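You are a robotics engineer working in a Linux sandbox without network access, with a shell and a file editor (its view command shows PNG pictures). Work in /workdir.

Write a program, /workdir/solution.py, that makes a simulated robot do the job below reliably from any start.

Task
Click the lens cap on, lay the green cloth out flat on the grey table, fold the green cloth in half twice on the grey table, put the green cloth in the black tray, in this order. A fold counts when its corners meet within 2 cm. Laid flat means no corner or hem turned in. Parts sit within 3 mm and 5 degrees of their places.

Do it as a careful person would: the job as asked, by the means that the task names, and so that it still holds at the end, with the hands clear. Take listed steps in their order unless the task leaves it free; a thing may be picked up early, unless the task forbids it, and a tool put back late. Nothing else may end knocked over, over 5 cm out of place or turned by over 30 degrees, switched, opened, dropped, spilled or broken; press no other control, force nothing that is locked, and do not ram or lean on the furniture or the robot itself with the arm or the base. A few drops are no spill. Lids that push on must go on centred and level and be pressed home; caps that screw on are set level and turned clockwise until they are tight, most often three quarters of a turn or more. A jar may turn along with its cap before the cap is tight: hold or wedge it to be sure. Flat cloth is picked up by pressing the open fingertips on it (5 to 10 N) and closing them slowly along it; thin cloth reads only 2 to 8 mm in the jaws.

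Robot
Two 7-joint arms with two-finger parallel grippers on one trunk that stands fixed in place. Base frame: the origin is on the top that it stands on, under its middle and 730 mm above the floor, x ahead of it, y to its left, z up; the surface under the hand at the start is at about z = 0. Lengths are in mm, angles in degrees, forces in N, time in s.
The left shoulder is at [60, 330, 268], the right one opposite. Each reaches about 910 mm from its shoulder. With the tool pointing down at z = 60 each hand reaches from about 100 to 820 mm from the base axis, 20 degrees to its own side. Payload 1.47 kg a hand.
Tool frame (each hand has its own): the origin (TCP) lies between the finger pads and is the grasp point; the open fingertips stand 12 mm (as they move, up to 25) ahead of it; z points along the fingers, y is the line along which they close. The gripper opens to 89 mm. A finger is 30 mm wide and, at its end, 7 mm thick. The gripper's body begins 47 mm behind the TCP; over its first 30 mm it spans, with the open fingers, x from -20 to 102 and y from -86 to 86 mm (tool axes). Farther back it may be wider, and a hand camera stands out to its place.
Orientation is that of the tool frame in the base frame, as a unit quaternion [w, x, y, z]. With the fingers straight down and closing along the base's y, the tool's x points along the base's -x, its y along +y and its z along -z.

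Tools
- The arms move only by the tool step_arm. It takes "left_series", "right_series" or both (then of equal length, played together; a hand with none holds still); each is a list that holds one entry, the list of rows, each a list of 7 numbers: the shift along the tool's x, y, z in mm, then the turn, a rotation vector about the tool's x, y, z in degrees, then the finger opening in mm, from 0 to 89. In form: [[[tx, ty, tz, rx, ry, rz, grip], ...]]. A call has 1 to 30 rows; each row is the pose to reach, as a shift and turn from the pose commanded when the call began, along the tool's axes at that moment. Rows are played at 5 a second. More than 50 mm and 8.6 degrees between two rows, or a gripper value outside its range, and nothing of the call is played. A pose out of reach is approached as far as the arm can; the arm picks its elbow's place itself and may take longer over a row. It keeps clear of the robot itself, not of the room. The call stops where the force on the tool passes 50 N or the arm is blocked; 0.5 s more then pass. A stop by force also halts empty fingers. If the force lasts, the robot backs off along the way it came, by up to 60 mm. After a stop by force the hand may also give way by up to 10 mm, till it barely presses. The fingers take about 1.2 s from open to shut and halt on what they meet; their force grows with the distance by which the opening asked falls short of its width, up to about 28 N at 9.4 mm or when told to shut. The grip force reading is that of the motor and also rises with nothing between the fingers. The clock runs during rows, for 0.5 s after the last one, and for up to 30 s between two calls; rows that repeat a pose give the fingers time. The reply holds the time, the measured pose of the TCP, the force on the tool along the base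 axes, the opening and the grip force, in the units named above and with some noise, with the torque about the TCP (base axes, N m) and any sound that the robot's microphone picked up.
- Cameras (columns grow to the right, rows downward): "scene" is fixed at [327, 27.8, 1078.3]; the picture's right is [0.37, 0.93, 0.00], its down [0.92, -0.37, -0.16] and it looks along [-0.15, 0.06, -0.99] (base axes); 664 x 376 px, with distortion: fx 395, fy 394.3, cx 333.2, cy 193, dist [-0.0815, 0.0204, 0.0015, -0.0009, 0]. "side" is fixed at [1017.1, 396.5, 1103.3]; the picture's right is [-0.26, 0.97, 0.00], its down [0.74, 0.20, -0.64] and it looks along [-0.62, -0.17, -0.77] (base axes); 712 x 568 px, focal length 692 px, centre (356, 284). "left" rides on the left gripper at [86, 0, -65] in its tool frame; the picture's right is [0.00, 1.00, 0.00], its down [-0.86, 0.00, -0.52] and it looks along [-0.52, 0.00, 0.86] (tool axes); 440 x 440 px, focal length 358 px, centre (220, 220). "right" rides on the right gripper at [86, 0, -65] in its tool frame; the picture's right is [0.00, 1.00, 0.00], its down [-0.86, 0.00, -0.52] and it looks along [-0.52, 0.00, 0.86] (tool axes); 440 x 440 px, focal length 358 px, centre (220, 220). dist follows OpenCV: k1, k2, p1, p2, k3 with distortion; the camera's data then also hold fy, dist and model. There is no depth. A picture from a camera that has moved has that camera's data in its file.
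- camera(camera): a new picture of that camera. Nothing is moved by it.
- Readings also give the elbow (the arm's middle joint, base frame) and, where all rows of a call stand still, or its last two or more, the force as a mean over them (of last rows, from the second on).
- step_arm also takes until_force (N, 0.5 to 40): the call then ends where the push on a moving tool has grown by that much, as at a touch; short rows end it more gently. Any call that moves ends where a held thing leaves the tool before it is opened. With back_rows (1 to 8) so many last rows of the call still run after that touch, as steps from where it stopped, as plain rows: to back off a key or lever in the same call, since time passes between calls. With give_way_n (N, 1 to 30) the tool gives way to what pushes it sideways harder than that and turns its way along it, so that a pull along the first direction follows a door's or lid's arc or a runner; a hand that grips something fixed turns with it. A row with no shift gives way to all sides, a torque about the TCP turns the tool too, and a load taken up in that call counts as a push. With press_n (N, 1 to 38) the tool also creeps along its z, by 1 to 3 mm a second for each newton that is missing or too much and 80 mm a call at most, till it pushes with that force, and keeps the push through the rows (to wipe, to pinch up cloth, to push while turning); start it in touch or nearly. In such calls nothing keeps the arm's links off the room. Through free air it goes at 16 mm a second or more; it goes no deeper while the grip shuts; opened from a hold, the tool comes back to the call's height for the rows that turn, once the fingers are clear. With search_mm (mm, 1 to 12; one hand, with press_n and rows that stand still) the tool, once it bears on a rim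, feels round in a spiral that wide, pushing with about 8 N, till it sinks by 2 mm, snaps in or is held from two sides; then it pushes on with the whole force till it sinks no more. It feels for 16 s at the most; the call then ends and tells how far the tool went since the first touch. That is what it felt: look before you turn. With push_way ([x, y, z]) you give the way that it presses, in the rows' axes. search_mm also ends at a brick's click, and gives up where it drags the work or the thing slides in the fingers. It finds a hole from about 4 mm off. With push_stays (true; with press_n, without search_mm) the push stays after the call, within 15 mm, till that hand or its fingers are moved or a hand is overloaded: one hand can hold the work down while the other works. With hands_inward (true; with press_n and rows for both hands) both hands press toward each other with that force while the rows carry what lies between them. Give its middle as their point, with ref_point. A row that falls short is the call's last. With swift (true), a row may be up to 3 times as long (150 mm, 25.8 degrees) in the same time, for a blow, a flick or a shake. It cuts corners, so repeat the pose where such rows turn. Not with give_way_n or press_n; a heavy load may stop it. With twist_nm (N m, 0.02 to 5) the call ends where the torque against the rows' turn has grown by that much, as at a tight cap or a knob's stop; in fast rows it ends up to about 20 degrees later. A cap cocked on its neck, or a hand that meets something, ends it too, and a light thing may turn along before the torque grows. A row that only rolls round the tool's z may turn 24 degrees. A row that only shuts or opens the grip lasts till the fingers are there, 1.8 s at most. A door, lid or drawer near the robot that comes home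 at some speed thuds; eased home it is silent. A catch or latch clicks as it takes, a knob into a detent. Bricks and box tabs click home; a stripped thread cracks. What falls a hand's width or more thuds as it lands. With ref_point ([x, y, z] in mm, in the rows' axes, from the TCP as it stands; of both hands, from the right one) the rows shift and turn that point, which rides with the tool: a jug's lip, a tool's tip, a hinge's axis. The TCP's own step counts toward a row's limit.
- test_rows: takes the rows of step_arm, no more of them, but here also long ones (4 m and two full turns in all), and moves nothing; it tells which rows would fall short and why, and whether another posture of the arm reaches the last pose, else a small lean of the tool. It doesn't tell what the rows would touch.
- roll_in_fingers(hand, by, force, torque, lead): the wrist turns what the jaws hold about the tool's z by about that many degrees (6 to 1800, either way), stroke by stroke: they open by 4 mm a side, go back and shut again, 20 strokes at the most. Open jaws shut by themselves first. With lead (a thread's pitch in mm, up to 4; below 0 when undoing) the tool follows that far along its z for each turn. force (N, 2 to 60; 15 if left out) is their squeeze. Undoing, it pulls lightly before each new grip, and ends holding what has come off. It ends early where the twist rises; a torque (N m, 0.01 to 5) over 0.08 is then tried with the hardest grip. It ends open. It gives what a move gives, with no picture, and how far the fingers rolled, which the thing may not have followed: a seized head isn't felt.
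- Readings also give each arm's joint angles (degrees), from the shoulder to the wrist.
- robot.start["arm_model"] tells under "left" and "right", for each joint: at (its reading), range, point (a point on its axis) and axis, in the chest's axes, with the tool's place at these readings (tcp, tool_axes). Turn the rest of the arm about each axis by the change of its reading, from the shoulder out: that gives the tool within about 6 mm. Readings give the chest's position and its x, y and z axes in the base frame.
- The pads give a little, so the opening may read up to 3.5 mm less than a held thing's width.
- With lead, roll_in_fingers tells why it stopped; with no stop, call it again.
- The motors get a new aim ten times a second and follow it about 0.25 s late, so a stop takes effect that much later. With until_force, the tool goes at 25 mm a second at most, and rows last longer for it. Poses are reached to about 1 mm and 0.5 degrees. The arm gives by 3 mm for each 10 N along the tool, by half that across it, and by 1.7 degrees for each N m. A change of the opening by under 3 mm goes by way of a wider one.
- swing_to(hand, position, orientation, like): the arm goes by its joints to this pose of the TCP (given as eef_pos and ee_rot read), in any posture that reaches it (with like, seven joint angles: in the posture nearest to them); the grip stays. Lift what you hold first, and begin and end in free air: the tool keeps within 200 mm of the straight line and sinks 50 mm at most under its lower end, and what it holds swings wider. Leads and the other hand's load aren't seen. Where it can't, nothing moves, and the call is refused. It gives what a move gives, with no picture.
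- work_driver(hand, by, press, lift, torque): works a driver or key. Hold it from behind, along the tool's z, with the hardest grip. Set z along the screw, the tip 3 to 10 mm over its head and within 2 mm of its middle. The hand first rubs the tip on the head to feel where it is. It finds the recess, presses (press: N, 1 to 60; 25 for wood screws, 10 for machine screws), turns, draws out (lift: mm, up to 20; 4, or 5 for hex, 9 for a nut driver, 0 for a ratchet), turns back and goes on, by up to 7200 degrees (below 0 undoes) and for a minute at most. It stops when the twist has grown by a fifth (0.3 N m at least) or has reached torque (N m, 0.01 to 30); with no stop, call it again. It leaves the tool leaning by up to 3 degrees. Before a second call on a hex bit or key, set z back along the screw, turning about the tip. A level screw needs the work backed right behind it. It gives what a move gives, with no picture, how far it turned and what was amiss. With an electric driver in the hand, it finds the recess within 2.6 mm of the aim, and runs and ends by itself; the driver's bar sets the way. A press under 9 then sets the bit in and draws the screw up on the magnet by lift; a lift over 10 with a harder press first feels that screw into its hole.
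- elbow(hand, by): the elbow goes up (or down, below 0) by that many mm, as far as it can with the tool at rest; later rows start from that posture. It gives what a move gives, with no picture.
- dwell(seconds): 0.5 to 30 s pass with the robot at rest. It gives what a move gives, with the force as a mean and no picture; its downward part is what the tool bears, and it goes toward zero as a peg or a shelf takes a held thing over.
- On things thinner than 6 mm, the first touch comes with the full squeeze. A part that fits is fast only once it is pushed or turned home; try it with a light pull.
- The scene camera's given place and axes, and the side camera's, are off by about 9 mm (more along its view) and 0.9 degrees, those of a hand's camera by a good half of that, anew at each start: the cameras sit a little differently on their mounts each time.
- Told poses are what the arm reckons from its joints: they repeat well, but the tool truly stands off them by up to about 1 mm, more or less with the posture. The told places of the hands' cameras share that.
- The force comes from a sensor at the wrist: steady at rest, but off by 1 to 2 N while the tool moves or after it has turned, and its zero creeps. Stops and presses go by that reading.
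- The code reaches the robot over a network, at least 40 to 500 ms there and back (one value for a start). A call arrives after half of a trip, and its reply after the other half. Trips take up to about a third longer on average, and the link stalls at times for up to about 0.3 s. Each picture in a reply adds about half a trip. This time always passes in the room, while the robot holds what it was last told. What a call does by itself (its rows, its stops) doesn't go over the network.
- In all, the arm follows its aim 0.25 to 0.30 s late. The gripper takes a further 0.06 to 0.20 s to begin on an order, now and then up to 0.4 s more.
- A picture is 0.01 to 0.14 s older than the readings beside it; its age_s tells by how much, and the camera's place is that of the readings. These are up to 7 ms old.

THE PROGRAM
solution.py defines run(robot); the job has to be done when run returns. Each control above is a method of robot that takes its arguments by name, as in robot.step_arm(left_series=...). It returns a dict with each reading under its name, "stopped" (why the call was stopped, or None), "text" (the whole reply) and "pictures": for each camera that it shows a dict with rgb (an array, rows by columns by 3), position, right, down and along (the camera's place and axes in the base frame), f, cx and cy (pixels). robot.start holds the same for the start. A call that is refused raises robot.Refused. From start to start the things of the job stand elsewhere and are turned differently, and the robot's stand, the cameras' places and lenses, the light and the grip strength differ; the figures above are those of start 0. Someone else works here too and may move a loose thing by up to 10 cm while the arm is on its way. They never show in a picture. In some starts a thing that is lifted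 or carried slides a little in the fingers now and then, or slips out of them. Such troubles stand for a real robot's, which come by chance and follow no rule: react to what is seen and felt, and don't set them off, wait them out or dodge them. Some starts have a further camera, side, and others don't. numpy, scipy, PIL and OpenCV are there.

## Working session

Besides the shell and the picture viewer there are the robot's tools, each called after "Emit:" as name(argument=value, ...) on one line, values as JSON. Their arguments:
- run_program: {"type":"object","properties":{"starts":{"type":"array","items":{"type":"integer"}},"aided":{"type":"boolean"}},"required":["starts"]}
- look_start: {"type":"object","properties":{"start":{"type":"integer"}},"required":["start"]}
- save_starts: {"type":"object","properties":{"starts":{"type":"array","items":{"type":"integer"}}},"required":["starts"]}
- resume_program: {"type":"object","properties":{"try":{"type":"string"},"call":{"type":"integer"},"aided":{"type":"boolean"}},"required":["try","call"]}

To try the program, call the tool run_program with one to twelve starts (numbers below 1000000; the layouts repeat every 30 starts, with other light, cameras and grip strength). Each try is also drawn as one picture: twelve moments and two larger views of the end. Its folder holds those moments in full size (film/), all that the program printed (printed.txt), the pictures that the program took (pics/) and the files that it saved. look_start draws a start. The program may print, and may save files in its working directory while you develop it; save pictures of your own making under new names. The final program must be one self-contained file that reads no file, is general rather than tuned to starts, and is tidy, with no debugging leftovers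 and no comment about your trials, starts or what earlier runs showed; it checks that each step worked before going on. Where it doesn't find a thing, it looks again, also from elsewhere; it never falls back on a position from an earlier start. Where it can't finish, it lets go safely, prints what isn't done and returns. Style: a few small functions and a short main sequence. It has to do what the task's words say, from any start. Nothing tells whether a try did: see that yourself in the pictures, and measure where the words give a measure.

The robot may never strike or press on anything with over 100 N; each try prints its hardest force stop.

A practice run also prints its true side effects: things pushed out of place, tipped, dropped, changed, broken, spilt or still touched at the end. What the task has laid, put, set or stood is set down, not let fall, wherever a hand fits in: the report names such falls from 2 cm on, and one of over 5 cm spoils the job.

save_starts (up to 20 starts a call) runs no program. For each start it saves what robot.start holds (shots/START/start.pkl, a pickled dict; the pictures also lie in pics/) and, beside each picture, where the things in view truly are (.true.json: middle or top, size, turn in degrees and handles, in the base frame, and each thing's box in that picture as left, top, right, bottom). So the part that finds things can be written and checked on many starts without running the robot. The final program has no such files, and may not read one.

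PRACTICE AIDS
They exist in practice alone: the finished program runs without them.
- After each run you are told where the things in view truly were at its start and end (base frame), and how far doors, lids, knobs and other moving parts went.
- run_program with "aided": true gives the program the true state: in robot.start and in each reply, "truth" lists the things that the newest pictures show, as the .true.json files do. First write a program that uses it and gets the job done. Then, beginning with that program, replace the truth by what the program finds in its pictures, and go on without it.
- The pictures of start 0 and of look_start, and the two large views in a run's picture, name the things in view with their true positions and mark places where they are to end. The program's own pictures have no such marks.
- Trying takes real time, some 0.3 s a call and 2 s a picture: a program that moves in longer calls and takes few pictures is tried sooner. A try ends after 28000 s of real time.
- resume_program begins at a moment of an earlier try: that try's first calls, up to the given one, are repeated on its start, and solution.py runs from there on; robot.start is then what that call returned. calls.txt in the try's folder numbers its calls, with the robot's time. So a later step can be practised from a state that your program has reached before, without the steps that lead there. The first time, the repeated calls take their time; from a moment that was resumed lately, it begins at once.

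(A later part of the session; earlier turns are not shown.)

```bash
cd /workdir && ls && wc -l src/* ex/m7.py && cat src/a_rig.py src/b_see.py
```

```text
dv.py
ex
kin.py
lg.py
mg.py
mont.py
mp.py
pics
runs
shots
solution.py
src
start0
t1.py
v
  144 src/a_rig.py
  125 src/b_see.py
   23 src/c_room.py
  284 src/d_cloth.py
   59 src/dev.py
   22 ex/m7.py
  657 total
"""Cap the lens, then spread the green cloth, fold it twice and put it in the tray.

All places are in the table frame: the base frame turned about z until x runs along the
table's long edge, toward the end with the tray. Lengths in mm, angles in degrees.
"""
from collections import namedtuple

import cv2
import numpy as np
from scipy import ndimage, optimize
from scipy.spatial.transform import Rotation

LEFT, RIGHT = HANDS = ("left", "right")
OPEN, SHUT = 89.0, 0.0
TIP = 24.5                    # fingertips ahead of the TCP when nearly shut
REACH = 705.0                 # from the shoulder, with the tool upright near the table
CLOTH = 310.0                 # side of the square cloth
PINCH = 50.0                  # opening with which cloth is pinched up
TRAY = np.array([280.0, 240.0, 30.0])
CAP_RADIUS, CAP_HEIGHT = 27.5, 16.0
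LENS_RADIUS, LENS_HEIGHT = 28.0, 60.0

Pose = namedtuple("Pose", "place turn grip", defaults=(None, None, None))


class Setback(Exception):
    """A step did not work out."""


# ---------------------------------------------------------------- geometry

def unit(angle):
    return np.array([np.cos(np.radians(angle)), np.sin(np.radians(angle))])


def bearing(vector):
    return np.degrees(np.arctan2(vector[1], vector[0]))


def length(vectors):
    return np.linalg.norm(vectors, axis=-1)


def wrap(angle, period=360.0):
    return (angle + period / 2) % period - period / 2


def at(point, height):
    return np.array([point[0], point[1], height], float)


def aim(heading, lean=0.0):
    """Tool pointing down, its camera on the side `heading`, the fingers swung that way by `lean`."""
    return Rotation.from_euler("ZYX", [heading, -lean, 180], degrees=True)


# ---------------------------------------------------------------- the robot

class Rig:
    """The robot and its newest readings, in the table frame."""

    def __init__(self, robot, table_yaw):
        self.robot = robot
        self.state = dict(robot.start)
        self.frame = Rotation.from_euler("z", -table_yaw, degrees=True)
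        self.grip = {hand: min(OPEN, self.gap(hand)) for hand in HANDS}
        self.shoulder = {hand: self.frame.apply([60, side * 330, 0])[:2]
                         for hand, side in zip(HANDS, (1, -1))}

    def call(self, tool, **arguments):
        reply = getattr(self.robot, tool)(**arguments)
        self.state.update(reply)
        return reply

    def place(self, hand):
        return self.frame.apply(self.state[hand + "_eef_pos"])

    def turn(self, hand):
        return self.frame * Rotation.from_quat(np.roll(self.state[hand + "_ee_rot"], -1))

    def gap(self, hand):
        return self.state[hand + "_finger_gap"]

    def holds(self, hand):
        return self.gap(hand) > max(0.6, self.grip[hand])

    def look(self, camera):
        return View(self.call("camera", camera=camera)["pictures"][camera], self.frame)

    def rows(self, hand, poses):
        place, back = self.place(hand), self.turn(hand).inv()
        return [np.r_[back.apply(pose.place - place), (back * pose.turn).as_rotvec(degrees=True),
                      np.clip(pose.grip, SHUT, OPEN)].tolist() for pose in poses]

    def sample(self, paths, step, least):
        """Cut the hands' waypoints into rows, so that the hands pass their waypoints together."""
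        last = {hand: Pose(self.place(hand), self.turn(hand), self.grip[hand]) for hand in paths}
        poses = {hand: [] for hand in paths}
        for waypoints in zip(*paths.values()):
            goal = {hand: Pose(*(old if new is None else new for old, new in zip(last[hand], pose)))
                    for hand, pose in zip(paths, waypoints)}
            spin = {hand: (last[hand].turn.inv() * goal[hand].turn).as_rotvec() for hand in paths}
            count = int(np.ceil(max(least, *(length(goal[h].place - last[h].place) / step for h in paths),
                                    *(np.degrees(length(spin[h])) / 7.5 for h in paths))))
            for hand in paths:
                a, b = last[hand], goal[hand]
                poses[hand] += [Pose(a.place + t * (b.place - a.place),
                                     a.turn * Rotation.from_rotvec(t * spin[hand]),
                                     a.grip + t * (b.grip - a.grip)) for t in np.arange(1, count + 1) / count]
            last = goal
        return poses

    def move(self, paths, step=45.0, least=1, **options):
        """Take each hand through its waypoints; tells whether all arrived."""
        poses = self.sample(paths, step, least)
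        while True:
            reply = self.call("step_arm", **options,
                              **{hand + "_series": [self.rows(hand, poses[hand][:30])] for hand in poses})
            reached = {hand: poses[hand][:30][-1] for hand in poses}
            self.grip.update({hand: pose.grip for hand, pose in reached.items()})
            if reply["stopped"]:
                return False
            rest = {hand: poses[hand][30:] for hand in poses}
            if not all(rest.values()):
                return all(length(self.place(hand) - pose.place) < 8 for hand, pose in reached.items())
            poses = self.sample(rest, 49.0, 1)

    def go(self, hand, place=None, turn=None, grip=None, **options):
        return self.move({hand: [Pose(place, turn, grip)]}, **options)

    def rise(self, height, hands=HANDS):
        low = [hand for hand in hands if self.place(hand)[2] < height - 5]
        if low:
            self.move({hand: [Pose(at(self.place(hand), height))] for hand in low})

    def swing(self, hand, place, turn):
        """Go to a pose in free air by the joints, ending elbow up with the wrist mid-range."""
        back = self.frame.inv()
        facing = bearing(back.apply(at(place[:2] - self.shoulder[hand], 0)))
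        like = [facing if hand == RIGHT else -facing, -20, 0, 120, 0, 80, 0]
        self.call("swing_to", hand=hand, position=back.apply(place).tolist(), like=[float(a) for a in like],
                  orientation=np.roll((back * turn).as_quat(), 1).tolist())


# ---------------------------------------------------------------- pictures

CAMERA_PLACE = np.array([86.0, 0.0, -65.0])     # of a hand's camera, in its tool frame


class View:
    """A picture with its camera's geometry."""

    def __init__(self, picture, frame):
        self.rgb = np.asarray(picture["rgb"], np.float32)
        self.place = frame.apply(picture["position"])
        self.axes = frame.apply([picture[key] for key in ("right", "down", "along")])
        self.focal = np.array([picture["f"], picture.get("fy", picture["f"])])
        self.centre = np.array([picture["cx"], picture["cy"]]) - 0.5
        self.dist = np.asarray(picture.get("dist", np.zeros(5)), float)

    def project(self, points):
        local = (points - self.place) @ self.axes.T
        x, y = np.moveaxis(local[..., :2] / np.maximum(local[..., 2:], 1.0), -1, 0)
        k1, k2, p1, p2, k3 = self.dist
        r = np.minimum(x * x + y * y, 2.5)
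        bulge = 1 + r * (k1 + r * (k2 + r * k3))
        return self.centre + self.focal * np.stack([x * bulge + 2 * p1 * x * y + p2 * (r + 2 * x * x),
                                                    y * bulge + 2 * p2 * x * y + p1 * (r + 2 * y * y)], -1)

    def colours(self, points):
        """The colours seen at a 2-d array of points; NaN outside the picture."""
        pixels = self.project(points).astype(np.float32)
        return cv2.remap(self.rgb, pixels[..., 0], pixels[..., 1], cv2.INTER_LINEAR, borderValue=(np.nan,) * 3)


def grid(low, high, height, pitch=1.0):
    """Points of a level plane, as an array indexed [y, x]."""
    x, y = np.meshgrid(np.arange(low[0], high[0], pitch), np.arange(low[1], high[1], pitch))
    return np.stack([x, y, np.full(x.shape, height)], -1)


def viewpoint(target, distance, heading, slant=0.0):
    """The pose that shows `target` clear of the fingers, the line of sight swung by `slant` to `heading`."""
    turn = aim(heading, 19 + slant)
    sight = aim(heading, slant).apply([0, 0, 1])
    return Pose(target - distance * sight - turn.apply(CAMERA_PLACE), turn, OPEN)


def is_green(rgb):
    red, green, blue = np.moveaxis(rgb, -1, 0)
    return (green > 1.3 * red + 3) & (green > 1.2 * blue + 3)


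def largest_outline(mask):
    outlines, _ = cv2.findContours(mask.astype(np.uint8), cv2.RETR_EXTERNAL, cv2.CHAIN_APPROX_NONE)
    return max(outlines, key=cv2.contourArea)[:, 0] if outlines else None


class Cloth:
    """The cloth's outline on the table, as one picture shows it."""

    def __init__(self, view, low, high, height=2.0):
        self.origin = np.array(low, float)
        self.image = view.colours(grid(low, high, height))
        mask = ndimage.binary_opening(is_green(cv2.GaussianBlur(self.image, (0, 0), 0.8)))
        pixels = largest_outline(ndimage.binary_closing(mask, iterations=2))
        if pixels is None or cv2.contourArea(pixels) < 4000:
            raise Setback("the cloth is not in sight")
        if cv2.contourArea(pixels, oriented=True) < 0:
            pixels = pixels[::-1].copy()
        self.mask = cv2.fillPoly(np.zeros(mask.shape, np.float32), [pixels], 1.0)
        self.outline = pixels + self.origin         # runs anticlockwise
        self.spread = self.mask.sum() / CLOTH ** 2
        bends = cv2.approxPolyDP(pixels, 4, True)[:, 0]
        self.bends = sorted({int(np.argmin(length(pixels - bend))) for bend in bends})

    def cover(self, points):
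        pixels = np.moveaxis(points - self.origin, -1, 0)[::-1]
        return ndimage.map_coordinates(self.mask, pixels, order=1)

    def stretch(self, first, last):
        """The outline from one index on to another."""
        count = len(self.outline)
        return self.outline[np.arange(first, first + (last - first) % count + 1) % count]

    def angle(self, index, reach):
        """The inner angle at a point of the outline, between the points `reach` away from it."""
        arms = np.roll(self.outline, -index, 0) - self.outline[index]
        far = arms[length(arms) >= reach]
        return (bearing(far[-1]) - bearing(far[0])) % 360

    def squareness(self, index):
        """1 at a crisp right angle, falling to 0 for other shapes."""
        return np.exp(-((self.angle(index, 45) - 91) / 16) ** 2 - ((self.angle(index, 14) - 96) / 25) ** 2)

    def quadrangle(self):
        """Corners of the four straight sides that fit the outline best, anticlockwise."""
        corners = cv2.boxPoints(cv2.minAreaRect(self.outline.astype(np.float32))).astype(float)
        for _ in range(3):
            sides = np.roll(corners, -1, 0) - corners
            offsets = self.outline[:, None] - corners
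            share = (offsets * sides).sum(-1) / length(sides) ** 2
            nearest = np.argmin(length(offsets - np.clip(share, 0, 1)[..., None] * sides), 1)
            lines = []
            for k in range(4):
                points = self.outline[(nearest == k) & (abs(share[:, k] - 0.5) < 0.46)]
                if len(points) < 10:
                    return corners
                dx, dy, x, y = cv2.fitLine(points.astype(np.float32), cv2.DIST_HUBER, 0, 0.01, 0.01).ravel()
                lines.append([dy, -dx, dx * y - dy * x])
            meets = np.cross(np.roll(lines, 1, 0), lines)
            if abs(meets[:, 2]).min() < 0.5:
                return corners
            corners = meets[:, :2] / meets[:, 2:]
        return corners

    def flaws(self):
        """Of the quadrangle: its sides, how far each corner is cut off, how far the outline strays."""
        corners = self.quadrangle()
        cut = length(self.outline[:, None] - corners).min(0)
        shape = corners.astype(np.float32)
        stray = max(abs(cv2.pointPolygonTest(shape, point.tolist(), True)) for point in self.outline)
        return length(np.roll(corners, -1, 0) - corners), cut, stray

    def is_flat(self):
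        sides, cut, stray = self.flaws()
        return self.spread > 0.94 and sides.min() > 0.955 * CLOTH and cut.max() < 9 and stray < 9
```

```bash
cd /workdir && cat src/c_room.py src/d_cloth.py
```

```text
class Room:
    """What is known of the table and the things that stand on it."""

    def __init__(self, edge, end):
        self.edge, self.end = edge, end     # y of the long edge, x of the end
        self.lens = None
        self.tray = None

    def margin(self, points):
        """How far points lie inside the table's edge and end."""
        return np.minimum(points[..., 1] - self.edge, self.end - points[..., 0])

    def free_patch(self, width, depth):
        """The middle of a patch of that size that keeps clear of the lens, the tray and the edges."""
        middles = grid((250, self.edge), (self.end, self.edge + 300), 0, 3)[..., :2].reshape(-1, 2)
        half = np.array([width, depth]) / 2
        clear = np.min([self.margin(middles + half * (1, -1)),
                        length(np.maximum(abs(middles - self.lens) - half, 0)) - LENS_RADIUS - 20,
                        middles[:, 0] - half[0] - (self.tray[0] + TRAY[0] / 2) - 25], 0)
        handy = length(middles - (self.end - 250, self.edge + half[1]))
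        return middles[np.argmax(np.minimum(clear, 20) - 0.02 * handy)]


# ---------------------------------------------------------------- handling the cloth

def survey(rig, room):
    """Look down on the work area with the left hand's camera, the right hand out of the way."""
    rig.rise(130)
    middle = np.array([room.end - 235, room.edge + 175, 0])
    rig.move({LEFT: [viewpoint(middle, 580, -90)],
              RIGHT: [Pose(np.array([110, room.edge + 30, 200]), aim(-45), OPEN)]})
    return Cloth(rig.look(LEFT), middle[:2] - (380, 260), middle[:2] + (320, 330))


def fingertips(point, height, turn, grip=None):
    """The pose that has the shut fingertips at that height over the point."""
    return Pose(at(point, height) - turn.apply([0, 0, TIP]), turn, grip)


def pinch(rig, holds, floor=0.0, opening=PINCH, draw=0.0):
    """Press the open fingertips on the cloth at each hand's (point, turn) and close them along it.

    While they close, two hands move toward each other by `draw` each.
    """
    middle = np.mean([point for point, _ in holds.values()], 0)
    tilt = {hand: 15 * abs(turn.apply([1, 0, 0])[2]) for hand, (_, turn) in holds.items()}
    if not rig.move({hand: [fingertips(point, 110, turn, opening)] for hand, (point, turn) in holds.items()}):
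        raise Setback("the hands can't get over the cloth")
    rig.move({hand: [fingertips(point, floor + tilt[hand] + 3, turn)] for hand, (point, turn) in holds.items()},
             step=30)
    rig.move({hand: [Pose()] for hand in holds}, least=3, press_n=7)
    rig.move({hand: [Pose(rig.place(hand) + at(draw * unit(bearing(middle - point)), 0), grip=SHUT)]
              for hand, (point, _) in holds.items()}, least=6 if draw else 3, press_n=7)
    rig.move({hand: [Pose(rig.place(hand) + (0, 0, 35))] for hand in holds}, step=15)
    if not all(rig.holds(hand) for hand in holds):
        raise Setback("the fingers came up without the cloth")


def carry(rig, paths, step=40.0):
    """Move with the cloth in hand, and make sure that it is still there."""
    rig.move(paths, step)
    if not all(rig.holds(hand) for hand in paths):
        raise Setback("the cloth slipped from the fingers")


def laying_curve(hang):
    """(advance, height) of the hands that lays cloth of that hanging length, its lower hem trailing."""
    lying = np.array([0.03, 0.1, 0.25, 0.45, 0.65, 0.85]) * hang
    pull, free = 0.4 * lying, hang - lying
    return np.r_[[[0, hang + 8]],
                 np.c_[15 + lying + pull * np.arcsinh(free / pull), np.hypot(free, pull) - pull + 0.03 * lying],
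                 [[15 + hang, 9]]]


def abreast(waypoints):
    """Paths for both hands from (middle, span, line's bearing, height, lean) of the line between them."""
    return {hand: [fingertips(np.array(middle) + side * span / 2 * unit(line), height, aim(line - 90, lean))
                   for middle, span, line, height, lean in waypoints]
            for hand, side in zip(HANDS, (1, -1))}


def let_go(rig, shifts, opening=PINCH):
    rig.move({hand: [Pose(rig.place(hand) + at(shift, 0), grip=opening)] for hand, shift in shifts.items()},
             least=4)
    rig.rise(130, shifts)


def pinch_point(cloth, room, near, line, opening=PINCH):
    """The point closest to `near` where both fingertips, closing along `line`, land on supported cloth."""
    points = near + grid((-90, -90), (91, 91), 0, 2)[..., :2].reshape(-1, 2)
    axes = np.array([unit(line), unit(line + 90)])
    width = np.linspace(-14, 14, 15)
    good = np.ones(len(points), bool)
    for offset in (-opening / 2 - 7, -opening / 2, opening / 2, opening / 2 + 7):
        tip = points[:, None] + np.c_[np.full(15, offset), width] @ axes
        good &= (cloth.cover(tip) * (room.margin(tip) > 0)).mean(1) > 0.62
    if not good.any():
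        return None
    return points[good][np.argmin(length(points[good] - near))]


def assign_hands(rig, cloth, room, first, second):
    """Pinch points for the two hands near two places of the outline, or None if they are out of reach."""
    line = bearing(second - first)
    points = [pinch_point(cloth, room, place, line) for place in (first, second)]
    if points[0] is None or points[1] is None or length(points[0] - points[1]) < 165:
        return None
    across = unit(bearing(rig.shoulder[LEFT] - rig.shoulder[RIGHT]) - 10)
    right, left = sorted(points, key=lambda point: point @ across)
    if length(right - rig.shoulder[RIGHT]) > REACH or not 215 < length(left - rig.shoulder[LEFT]) < REACH:
        return None
    return {LEFT: left, RIGHT: right}


def hem_choices(cloth, held_side):
    """(merit, start, end) of the stretches of the outline that look like a free hem."""
    choices = []
    for first in cloth.bends:
        for last in cloth.bends:
            points = cloth.stretch(first, last)
            chord = points[-1] - points[0]
            if not 200 < length(chord) < 1.06 * CLOTH:
                continue
            outward = unit(bearing(chord) - 90)
            bow = abs((points - points[0]) @ outward).max()
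            ends = sorted([cloth.squareness(first), cloth.squareness(last)])
            merit = length(chord) / CLOTH + ends[1] + 0.6 * ends[0] - bow / 40
            if outward @ held_side > 0.8:
                merit -= 0.8
            if bow < 45:
                choices.append((merit, points[0], points[-1]))
    return choices


def far_choices(cloth, random):
    """(merit, one, other) of pairs of outer points that lie far apart."""
    hull = cv2.convexHull(cloth.outline[cloth.bends].astype(np.float32))[:, 0].astype(float)
    return [(length(a - b) / CLOTH + random.uniform(0, 0.15), a, b)
            for k, a in enumerate(hull) for b in hull[:k]]


def choose_holds(rig, cloth, room, held_side, stuck, random):
    """Where the hands take the cloth next, and whether that is by both ends of a whole hem."""
    hems = [] if stuck else [choice for choice in hem_choices(cloth, held_side) if choice[0] > 0.7]
    for choices in (hems, far_choices(cloth, random)):
        for merit, first, second in sorted(choices, key=lambda choice: -choice[0])[:12]:
            points = assign_hands(rig, cloth, room, first, second)
            if points:
                DEBUG(cloth, points, f"{'hem' if choices is hems else 'far'} {merit:.2f} {length(first - second):.0f}")
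                return points, choices is hems and length(first - second) > 0.93 * CLOTH
    DEBUG(cloth, {}, "none")
    return None, False


def lift_taut(rig, room, points):
    """Pinch the cloth at two points, lift it and draw it taut along the table; gives the hands' span."""
    middle, chord = (points[LEFT] + points[RIGHT]) / 2, points[LEFT] - points[RIGHT]
    line = wrap(bearing(chord) - 35) + 35
    draw = np.clip((length(chord) - 160) / 2, 1, 22)
    pinch(rig, {hand: (points[hand], aim(line - 90)) for hand in HANDS}, draw=draw)
    span = length(chord) - 2 * draw - 8
    station = np.array([room.end - 235, room.edge + 130])
    carry(rig, abreast([(middle + t * (station - middle), span, (1 - t) * line, 120 + 250 * t ** 0.5, 15 * t)
                        for t in np.linspace(0.1, 1, 6)]))
    rig.move(abreast([(station, max(span + 10, 370), 0, 370, 15)]), until_force=2)
    return length(rig.place(LEFT) - rig.place(RIGHT)) - 4


def draw_in(rig, room, span, depth):
    """Lower the hanging cloth beside the table and draw it in over the edge."""
    x, y = room.free_patch(span + 64, depth)
    outside, stop = room.edge - 30, y + depth / 2 - 5
    carry(rig, abreast([((x, outside), span, 0, 390, 25), ((x, outside), span, 0, 150, 10),
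                        ((x, room.edge + 20), span, 0, 70, 0), ((x, stop - 60), span, 0, 35, 0),
                        ((x, stop), span, 0, 9, 0)]), step=32)


def lay_out(rig, room, span):
    """Lay the cloth, which hangs by a whole hem, down toward the table's edge."""
    x, y = room.free_patch(CLOTH, CLOTH)
    curve = laying_curve(CLOTH - 25)
    start = y - CLOTH / 2 + 5 + curve[-1, 0] + 15
    curve[1:, 0] += 15
    carry(rig, abreast([((x, start - advance), span, 0, height, -height / 15) for advance, height in curve]), step=32)


def drag_out(rig, room):
    """Lay the cloth that hangs in one hand down lengthwise along the table."""
    hand = LEFT if rig.holds(LEFT) else RIGHT
    y, far = room.edge + 160, room.end - (70 if hand == LEFT else 210)
    heading = -45 if hand == LEFT else 0
    rig.move({hand: [fingertips(rig.place(hand), 330, aim(heading, 20)), fingertips((far, y), 330, aim(heading, 30)),
                     fingertips((room.end - 380, y), 30, aim(heading))]}, step=35)
    let_go(rig, {hand: (0, 0)}, OPEN)


def set_down(rig, room):
    """After a setback: lay down whatever the hands still hold, and open them."""
    holding = [hand for hand in HANDS if rig.holds(hand) and rig.grip[hand] == SHUT and rig.place(hand)[2] > 90]
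    for hand in HANDS:
        if hand not in holding[:1]:
            rig.go(hand, grip=PINCH)
    if holding:
        other = RIGHT if holding[0] == LEFT else LEFT
        rig.rise(130, [other])
        rig.go(other, at(rig.shoulder[other] + (300, 0), 300), aim(-45))
        drag_out(rig, room)


def spread_cloth(rig, room, rounds=9):
    """Lift the cloth by two points and lay it down, again and again, until it lies flat."""
    random = np.random.default_rng(0)
    held_side, history = np.zeros(2), []
    for _ in range(rounds):
        cloth = survey(rig, room)
        if cloth.is_flat() and room.margin(cloth.outline).min() > -3:
            DEBUG(cloth, {}, "flat")
            return cloth
        history.append(cloth.spread)
        stuck = len(history) > 2 and max(history[-2:]) < min(history[-3] + 0.05, 0.7)
        if stuck:
            history.clear()
        points, whole_hem = choose_holds(rig, cloth, room, held_side, stuck, random)
        try:
            if points is None:
                point = pinch_point(cloth, room, cloth.outline[np.argmax(cloth.outline[:, 0])], 0)
                pinch(rig, {LEFT: (point, aim(-90))})
                drag_out(rig, room)
                held_side = np.zeros(2)
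                continue
            inward = unit(bearing(points[LEFT] - points[RIGHT]) + 90) @ (cloth.outline.mean(0) - points[LEFT]) > 0
            span = lift_taut(rig, room, points)
            outward = whole_hem and inward and cloth.spread > 0.7 and abs(span - (CLOTH - 85)) < 30
            LOG('span', round(span), 'whole', whole_hem, 'inward', inward, 'outward', outward)
            if outward:
                lay_out(rig, room, span)
            else:
                draw_in(rig, room, span, min(CLOTH, CLOTH ** 2 / (span + 64)))
            let_go(rig, {LEFT: (22, 0), RIGHT: (-22, 0)})
            held_side = np.array([0, -1 if outward else 1])
        except Setback as setback:
            print("Trying again:", setback)
            set_down(rig, room)
    DEBUG(survey(rig, room), {}, "last")
    raise Setback("the cloth would not lie flat")


def fold(rig, points, turns, start, way):
    """Pinch the fold line at both ends, lift until the halves hang together, and lay them down."""
    pinch(rig, {hand: (points[hand], turns[hand]) for hand in HANDS})
    middle, chord = (points[LEFT] + points[RIGHT]) / 2, points[LEFT] - points[RIGHT]
    square = Rotation.from_euler("z", wrap(way + 90 - bearing(chord), 180), degrees=True)
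    hang = CLOTH / 2 - PINCH / 2 + 4
    paths = {}
    for hand in HANDS:
        arm = square.apply(at(points[hand] - middle, 0))[:2]
        paths[hand] = [fingertips(points[hand], hang + 30, turns[hand]),
                       fingertips(start + arm, hang + 25, square * turns[hand])]
        paths[hand] += [fingertips(start + arm + advance * unit(way), height, square * turns[hand])
                        for advance, height in laying_curve(hang) + np.c_[[0] + [30] * 7, [0] * 8]]
    carry(rig, {hand: path[:2] for hand, path in paths.items()}, step=20)
    PEEK(rig, 'hung')
    carry(rig, {hand: path[2:] for hand, path in paths.items()}, step=20)
    PEEK(rig, 'laid')
    let_go(rig, {hand: 28 * unit(way) for hand in HANDS}, 36)


def side_middles(cloth, way):
    """The middles of the outline's two sides that face along and against `way`."""
    corners = cloth.quadrangle()
    middles = (corners + np.roll(corners, -1, 0)) / 2
    k = np.argmax(middles @ unit(way))
    return middles[k], middles[k - 2]


def fold_twice(rig, room, cloth):
    left, right = side_middles(cloth, 0)
    line = bearing(left - right)
    points = {LEFT: left - 8 * unit(line), RIGHT: right + 8 * unit(line)}
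    fold(rig, points, {hand: aim(line) for hand in HANDS}, np.array([room.end - 230, room.edge + 15]), 90)
    cloth = survey(rig, room)
    DEBUG(cloth, {}, "fold1")
    left, right = side_middles(cloth, 90)
    line = bearing(left - right)
    points = {LEFT: left - 20 * unit(line), RIGHT: right + 20 * unit(line)}
    fold(rig, points, {LEFT: aim(line - 180, 18), RIGHT: aim(line - 180, -18)},
         np.array([room.end - 165, room.edge + 130]), 180)
    cloth = survey(rig, room)
    DEBUG(cloth, {}, "fold2")
    return cloth


def put_in_tray(rig, room, cloth, tray):
    crease, hems = side_middles(cloth, 180)
    line = bearing(hems - crease)
    pinch(rig, {RIGHT: (crease + 10 * unit(line), aim(line))}, floor=4)
    hang = CLOTH / 2 - 15
    curve = laying_curve(hang) + np.c_[[0] + [30] * 7, [4] * 8]
    start = tray + (curve[-1, 0] - CLOTH / 4 + 20, 0)
    carry(rig, {RIGHT: [fingertips(crease, hang + 60, aim(0)), fingertips(start, hang + 60, aim(0))]}, step=20)
    PEEK(rig, 'hung')
    carry(rig, {RIGHT: [fingertips(start - (advance, 0), height, aim(0)) for advance, height in curve]}, step=20)
    let_go(rig, {RIGHT: (0, 0)})
    rig.move({RIGHT: [viewpoint(at(tray, 5), 400, 0)]})
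    DEBUG(Cloth(rig.look(RIGHT), tray - 200, tray + 200, 8), {}, "tray")
```

```bash
cd /workdir && cat ex/m7.py src/dev.py; echo ------; cat lg.py mp.py mg.py dv.py
```

```text
def true_room(rig):
    room=Room(-325.0,655.0); T=SPY.T
    room.lens=rig.frame.apply(T['camera lens']['centre'])[:2] if 'camera lens' in T else np.array([300.,100])
    room.tray=np.array([50.,-235]); return room
def clear_true(rig,room):
    T=SPY.T; tray=T.get('black tray') or T['cloth tray']
    rig.swing(RIGHT,np.array([150,-300,250.]),aim(0)); rig.swing(LEFT,np.array([480,-60,330.]),aim(-65))
    cloth=survey(rig,room); DEBUG(cloth,{},'start')
    p=cloth.outline.mean(0)+(-75,0)
    pinch(rig,{LEFT:(p,aim(-90))},floor=12)
    carry(rig,{LEFT:[Pose(at(p,300)),Pose(np.array([500,-120,480.]))]})
    yaw=tray['yaw']-45; tc=rig.frame.apply(tray.get('centre') or tray['top'])[:2]; p=tc+118*unit(yaw-90)-30*unit(yaw)
    rig.move({RIGHT:[Pose(at(p,110),aim(yaw),30),Pose(at(p,36))]}); rig.go(RIGHT,grip=0)
    rig.move({RIGHT:[Pose(np.array([p[0]-40,-355,36]),aim(0)),Pose(np.array([20,-355,36.]))]},step=30)
    rig.go(RIGHT,grip=30); rig.move({RIGHT:[Pose(np.array([20,-355,80.])),Pose(np.array([60,-330,150.]))]})
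    drag_out(rig,room)
def run(robot):
    rig=Rig(robot,45); room=true_room(rig)
    clear_true(rig,room)
    cloth=spread_cloth(rig,room,7)
    cloth=fold_twice(rig,room,cloth)
    put_in_tray(rig,room,cloth,room.tray)

# ======== practice wrapper
import builtins, pickle, time, traceback
def LOG(*a):
    with open('log.txt','a') as f: builtins.print('#',*a,file=f)
def _w(s):
    with open('log.txt','a') as f: f.write(s+'\n')
print=LOG
_F=Rotation.from_euler('z',-45,degrees=True)
class Spy:
    def __init__(s,r):
        s.r=r; s.start=r.start; s.Refused=r.Refused; s.T={}; s.n=0; s.t0=time.time(); s.see(r.start); s.pic=None
        global SPY; SPY=s
    def see(s,rep):
        for x in rep.get('truth') or []: s.T[x['name']]=x
    def own(s):
        t=s.T.get('green cloth')
        return (_F.apply(t['own_corners']).round().astype(int).tolist(),t['lies_open'],t['top_z']) if t else None
    def __getattr__(s,name):
        def f(**kw):
            try: rep=getattr(s.r,name)(**kw)
            except s.r.Refused as e:
                _w(f'REFUSED {name} {e}'); raise
            s.n+=1; s.see(rep)
            opt={k:v for k,v in kw.items() if not k.endswith('series') and k not in('position','orientation','like')}
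            hs=[h for h in HANDS if h+'_series' in kw or kw.get('hand')==h]
            if name=='camera':
                s.pic=rep['pictures'][kw['camera']]; _w(f"{s.n} cam {kw['camera']}")
                p=dict(s.pic); p['rgb']=cv2.imencode('.png',np.asarray(p['rgb']))[1]
                pickle.dump((p,dict(s.T),{k:v for k,v in s.last.items() if k not in('pictures','truth','text')}),open(f"p{s.n:03d}_{kw['camera']}.pkl",'wb'))
            elif name!='test_rows':
                s.last=rep
                for h in hs: _w(f"{s.n} [{time.time()-s.t0:.0f}s t={rep['t']}] {h} {_F.apply(rep[h+'_eef_pos']).round(1).tolist()} F {rep[h+'_wrist_force']} gap {rep[h+'_finger_gap']} {rep[h+'_finger_force']} q {np.round(rep[h+'_joint angles']).astype(int).tolist()} {opt or ''}")
            e=[l for l in rep['text'].split('\n') if not l.startswith(('left_','right_','chest','t:','left joints allow','right joints allow','taken','stops so far','hardest press'))]
            if e: _w(f'{s.n}  >> '+' | '.join(e).replace("the force on the tool changed by as much as was asked; the commanded pose now lies on the row's line, as far along as the tool got","felt"))
            return rep
        return f
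def DEBUG(cloth,points,tag):
    o=SPY.own(); fl=cloth.flaws()
    im=np.nan_to_num(cloth.image)[...,::-1].astype(np.uint8).copy()
    P=lambda p: tuple(np.round(np.array(p[:2])-cloth.origin).astype(int).tolist())
    for h,p in points.items(): cv2.circle(im,P(p),9,(255,0,0) if h==LEFT else (0,0,255),2)
    d=''
    if o:
        for c in o[0]: cv2.circle(im,P(c),6,(0,255,255),1)
        c=np.array(o[0],float)
        if tag.startswith(('fold','tray')): d=np.sort([length(c[i]-c[j]) for i in range(4) for j in range(i)]).round().astype(int).tolist()
    im=im[::-1].copy()
    cv2.putText(im,f'{SPY.n} {tag} {cloth.spread:.2f}',(60,im.shape[0]-12),0,1.0,(0,255,255),2)
    cv2.imwrite(f'd{SPY.n:03d}.jpg',im)
    _w(f'CLOTH {SPY.n} {tag} sp {cloth.spread:.2f} sides {fl[0].round().astype(int).tolist()} cut {fl[1].max():.0f} stray {fl[2]:.0f} | {o} {d}')
def PEEK(rig,tag):
    if SPY.T:
        rig.look('side'); _w(f'PEEK {SPY.n} {tag} {SPY.own()}')
_run=run
def run(robot):
    s=Spy(robot); s.last=robot.start
    try: _run(s)
    except Exception: LOG('CRASH',traceback.format_exc())
------
import sys,glob,re
run=sys.argv[1]
st=sys.argv[2].split(',') if len(sys.argv)>2 else sorted((d.split('start')[1] for d in glob.glob(f'runs/{run}_*')),key=int)
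for s in st:
    print('==',s); g={}
    for l in open(f'runs/{run}_start{s}/log.txt'):
        m=re.search(r'\] (left|right) .* gap (\S+) (\S+)',l)
        if m: g[m[1][0]]=m[2]+'/'+m[3]
        if l.startswith('CLOTH'): print(' ',l[6:].strip().replace(', ',',').replace(' {}',''),*[k+v for k,v in sorted(g.items()) if float(v.split('/')[0])<20])
        elif ('>>' in l and 'taken' not in l) or 'STOP' in l or 'REFUSED' in l or l.startswith('#'): print(' ',l.strip()[:170])
import sys,glob,os
from mont import *
# mp.py rundir cols scale pattern...
d=sys.argv[1]; cols=int(sys.argv[2]); sc=float(sys.argv[3]); fs=[]
d=glob.glob('runs/'+d+'*')[0]
for p in sys.argv[4:]:
    if '-' in p and p[0].isdigit():
        a,b=map(int,p.split('-')); fs+=[f for f in sorted(glob.glob(d+'/pics/*.png')) if a<=int(os.path.basename(f).split('_')[0])<=b]
    elif p.startswith('/'): fs+=sorted(glob.glob(d+p+'*.png'))
    else: fs+=sorted(glob.glob(d+'/pics/*'+p+'*.png'))
ims=[cv2.imread(f) for f in fs]
ims=[cv2.resize(i,None,fx=440/max(i.shape),fy=440/max(i.shape),interpolation=cv2.INTER_AREA) for i in ims]
mont(ims,cols,'v/a.png',sc,[os.path.basename(f)[:-4] for f in fs]); print(len(fs))
import sys,glob,os,re
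from mont import *
# mg.py run scale starts idx  : grid, one row per start, nth pictures (after the start's own)
run=sys.argv[1]; sc=float(sys.argv[2]); idx=[int(x) for x in sys.argv[4].split(',')]
st=sys.argv[3].split(',') if sys.argv[3]!='all' else sorted((d.split('start')[1] for d in glob.glob(f'runs/{run}_*')),key=int)
cols=int(sys.argv[5]) if len(sys.argv)>5 else len(idx)
ims=[];lab=[]
for s in st:
    fs=[f for f in sorted(glob.glob(f'runs/{run}_start{s}/pics/*.png')) if not os.path.basename(f).startswith('000')]
    for i in idx:
        if i<len(fs):
            im=cv2.imread(fs[i]); k=440/max(im.shape); ims.append(cv2.resize(im,None,fx=k,fy=k,interpolation=cv2.INTER_AREA)); lab.append(s+':'+os.path.basename(fs[i])[:-4])
        else: ims.append(np.zeros((440,440,3),np.uint8)); lab.append('')
mont(ims,cols,'v/a.png',sc,lab)
import cv2, numpy as np, pickle, json, glob
from mont import mont
def start(i): return pickle.load(open(f'shots/{i}/start.pkl','rb'))
def truth(i):
    T={}
    for f in glob.glob(f'shots/{i}/pics/*.true.json'):
        for t in json.load(open(f))['things']: T[t['name']]=t
    return T
def project(p,P):
    d=np.asarray(P,float)-p['position']
    z=d@np.array(p['along']); x=d@np.array(p['right'])/z; y=d@np.array(p['down'])/z
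    if 'dist' in p:
        k1,k2,p1,p2,k3=p['dist'][:5]; r=x*x+y*y; s=1+r*(k1+r*(k2+r*k3))
        x,y=x*s+2*p1*x*y+p2*(r+2*x*x),y*s+p1*(r+2*y*y)+2*p2*x*y
    return np.stack([p['cx']+p['f']*x,p['cy']+p.get('fy',p['f'])*y],-1)
def ortho(p,x0,x1,y0,y1,res=2,z=0,grid=100):
    X,Y=np.meshgrid(np.arange(x0,x1,res),np.arange(y0,y1,res),indexing='ij')
    uv=project(p,np.stack([X,Y,X*0+z],-1)).astype(np.float32)
    im=cv2.remap(np.ascontiguousarray(p['rgb'][...,::-1]),uv[...,0],uv[...,1],cv2.INTER_LINEAR)
    if grid:
        for x in range(int(np.ceil(x0/grid))*grid,int(x1),grid):
            cv2.putText(im,str(x),(0,int((x-x0)/res)),0,0.4,(0,255,255),1)
            for y in range(int(np.ceil(y0/grid))*grid,int(y1),grid):
                cv2.circle(im,(int((y-y0)/res),int((x-x0)/res)),1,(0,255,255),-1)
        for y in range(int(np.ceil(y0/grid))*grid,int(y1),grid): cv2.putText(im,str(y),(int((y-y0)/res)-10,12),0,0.4,(0,255,255),1)
    return im
```

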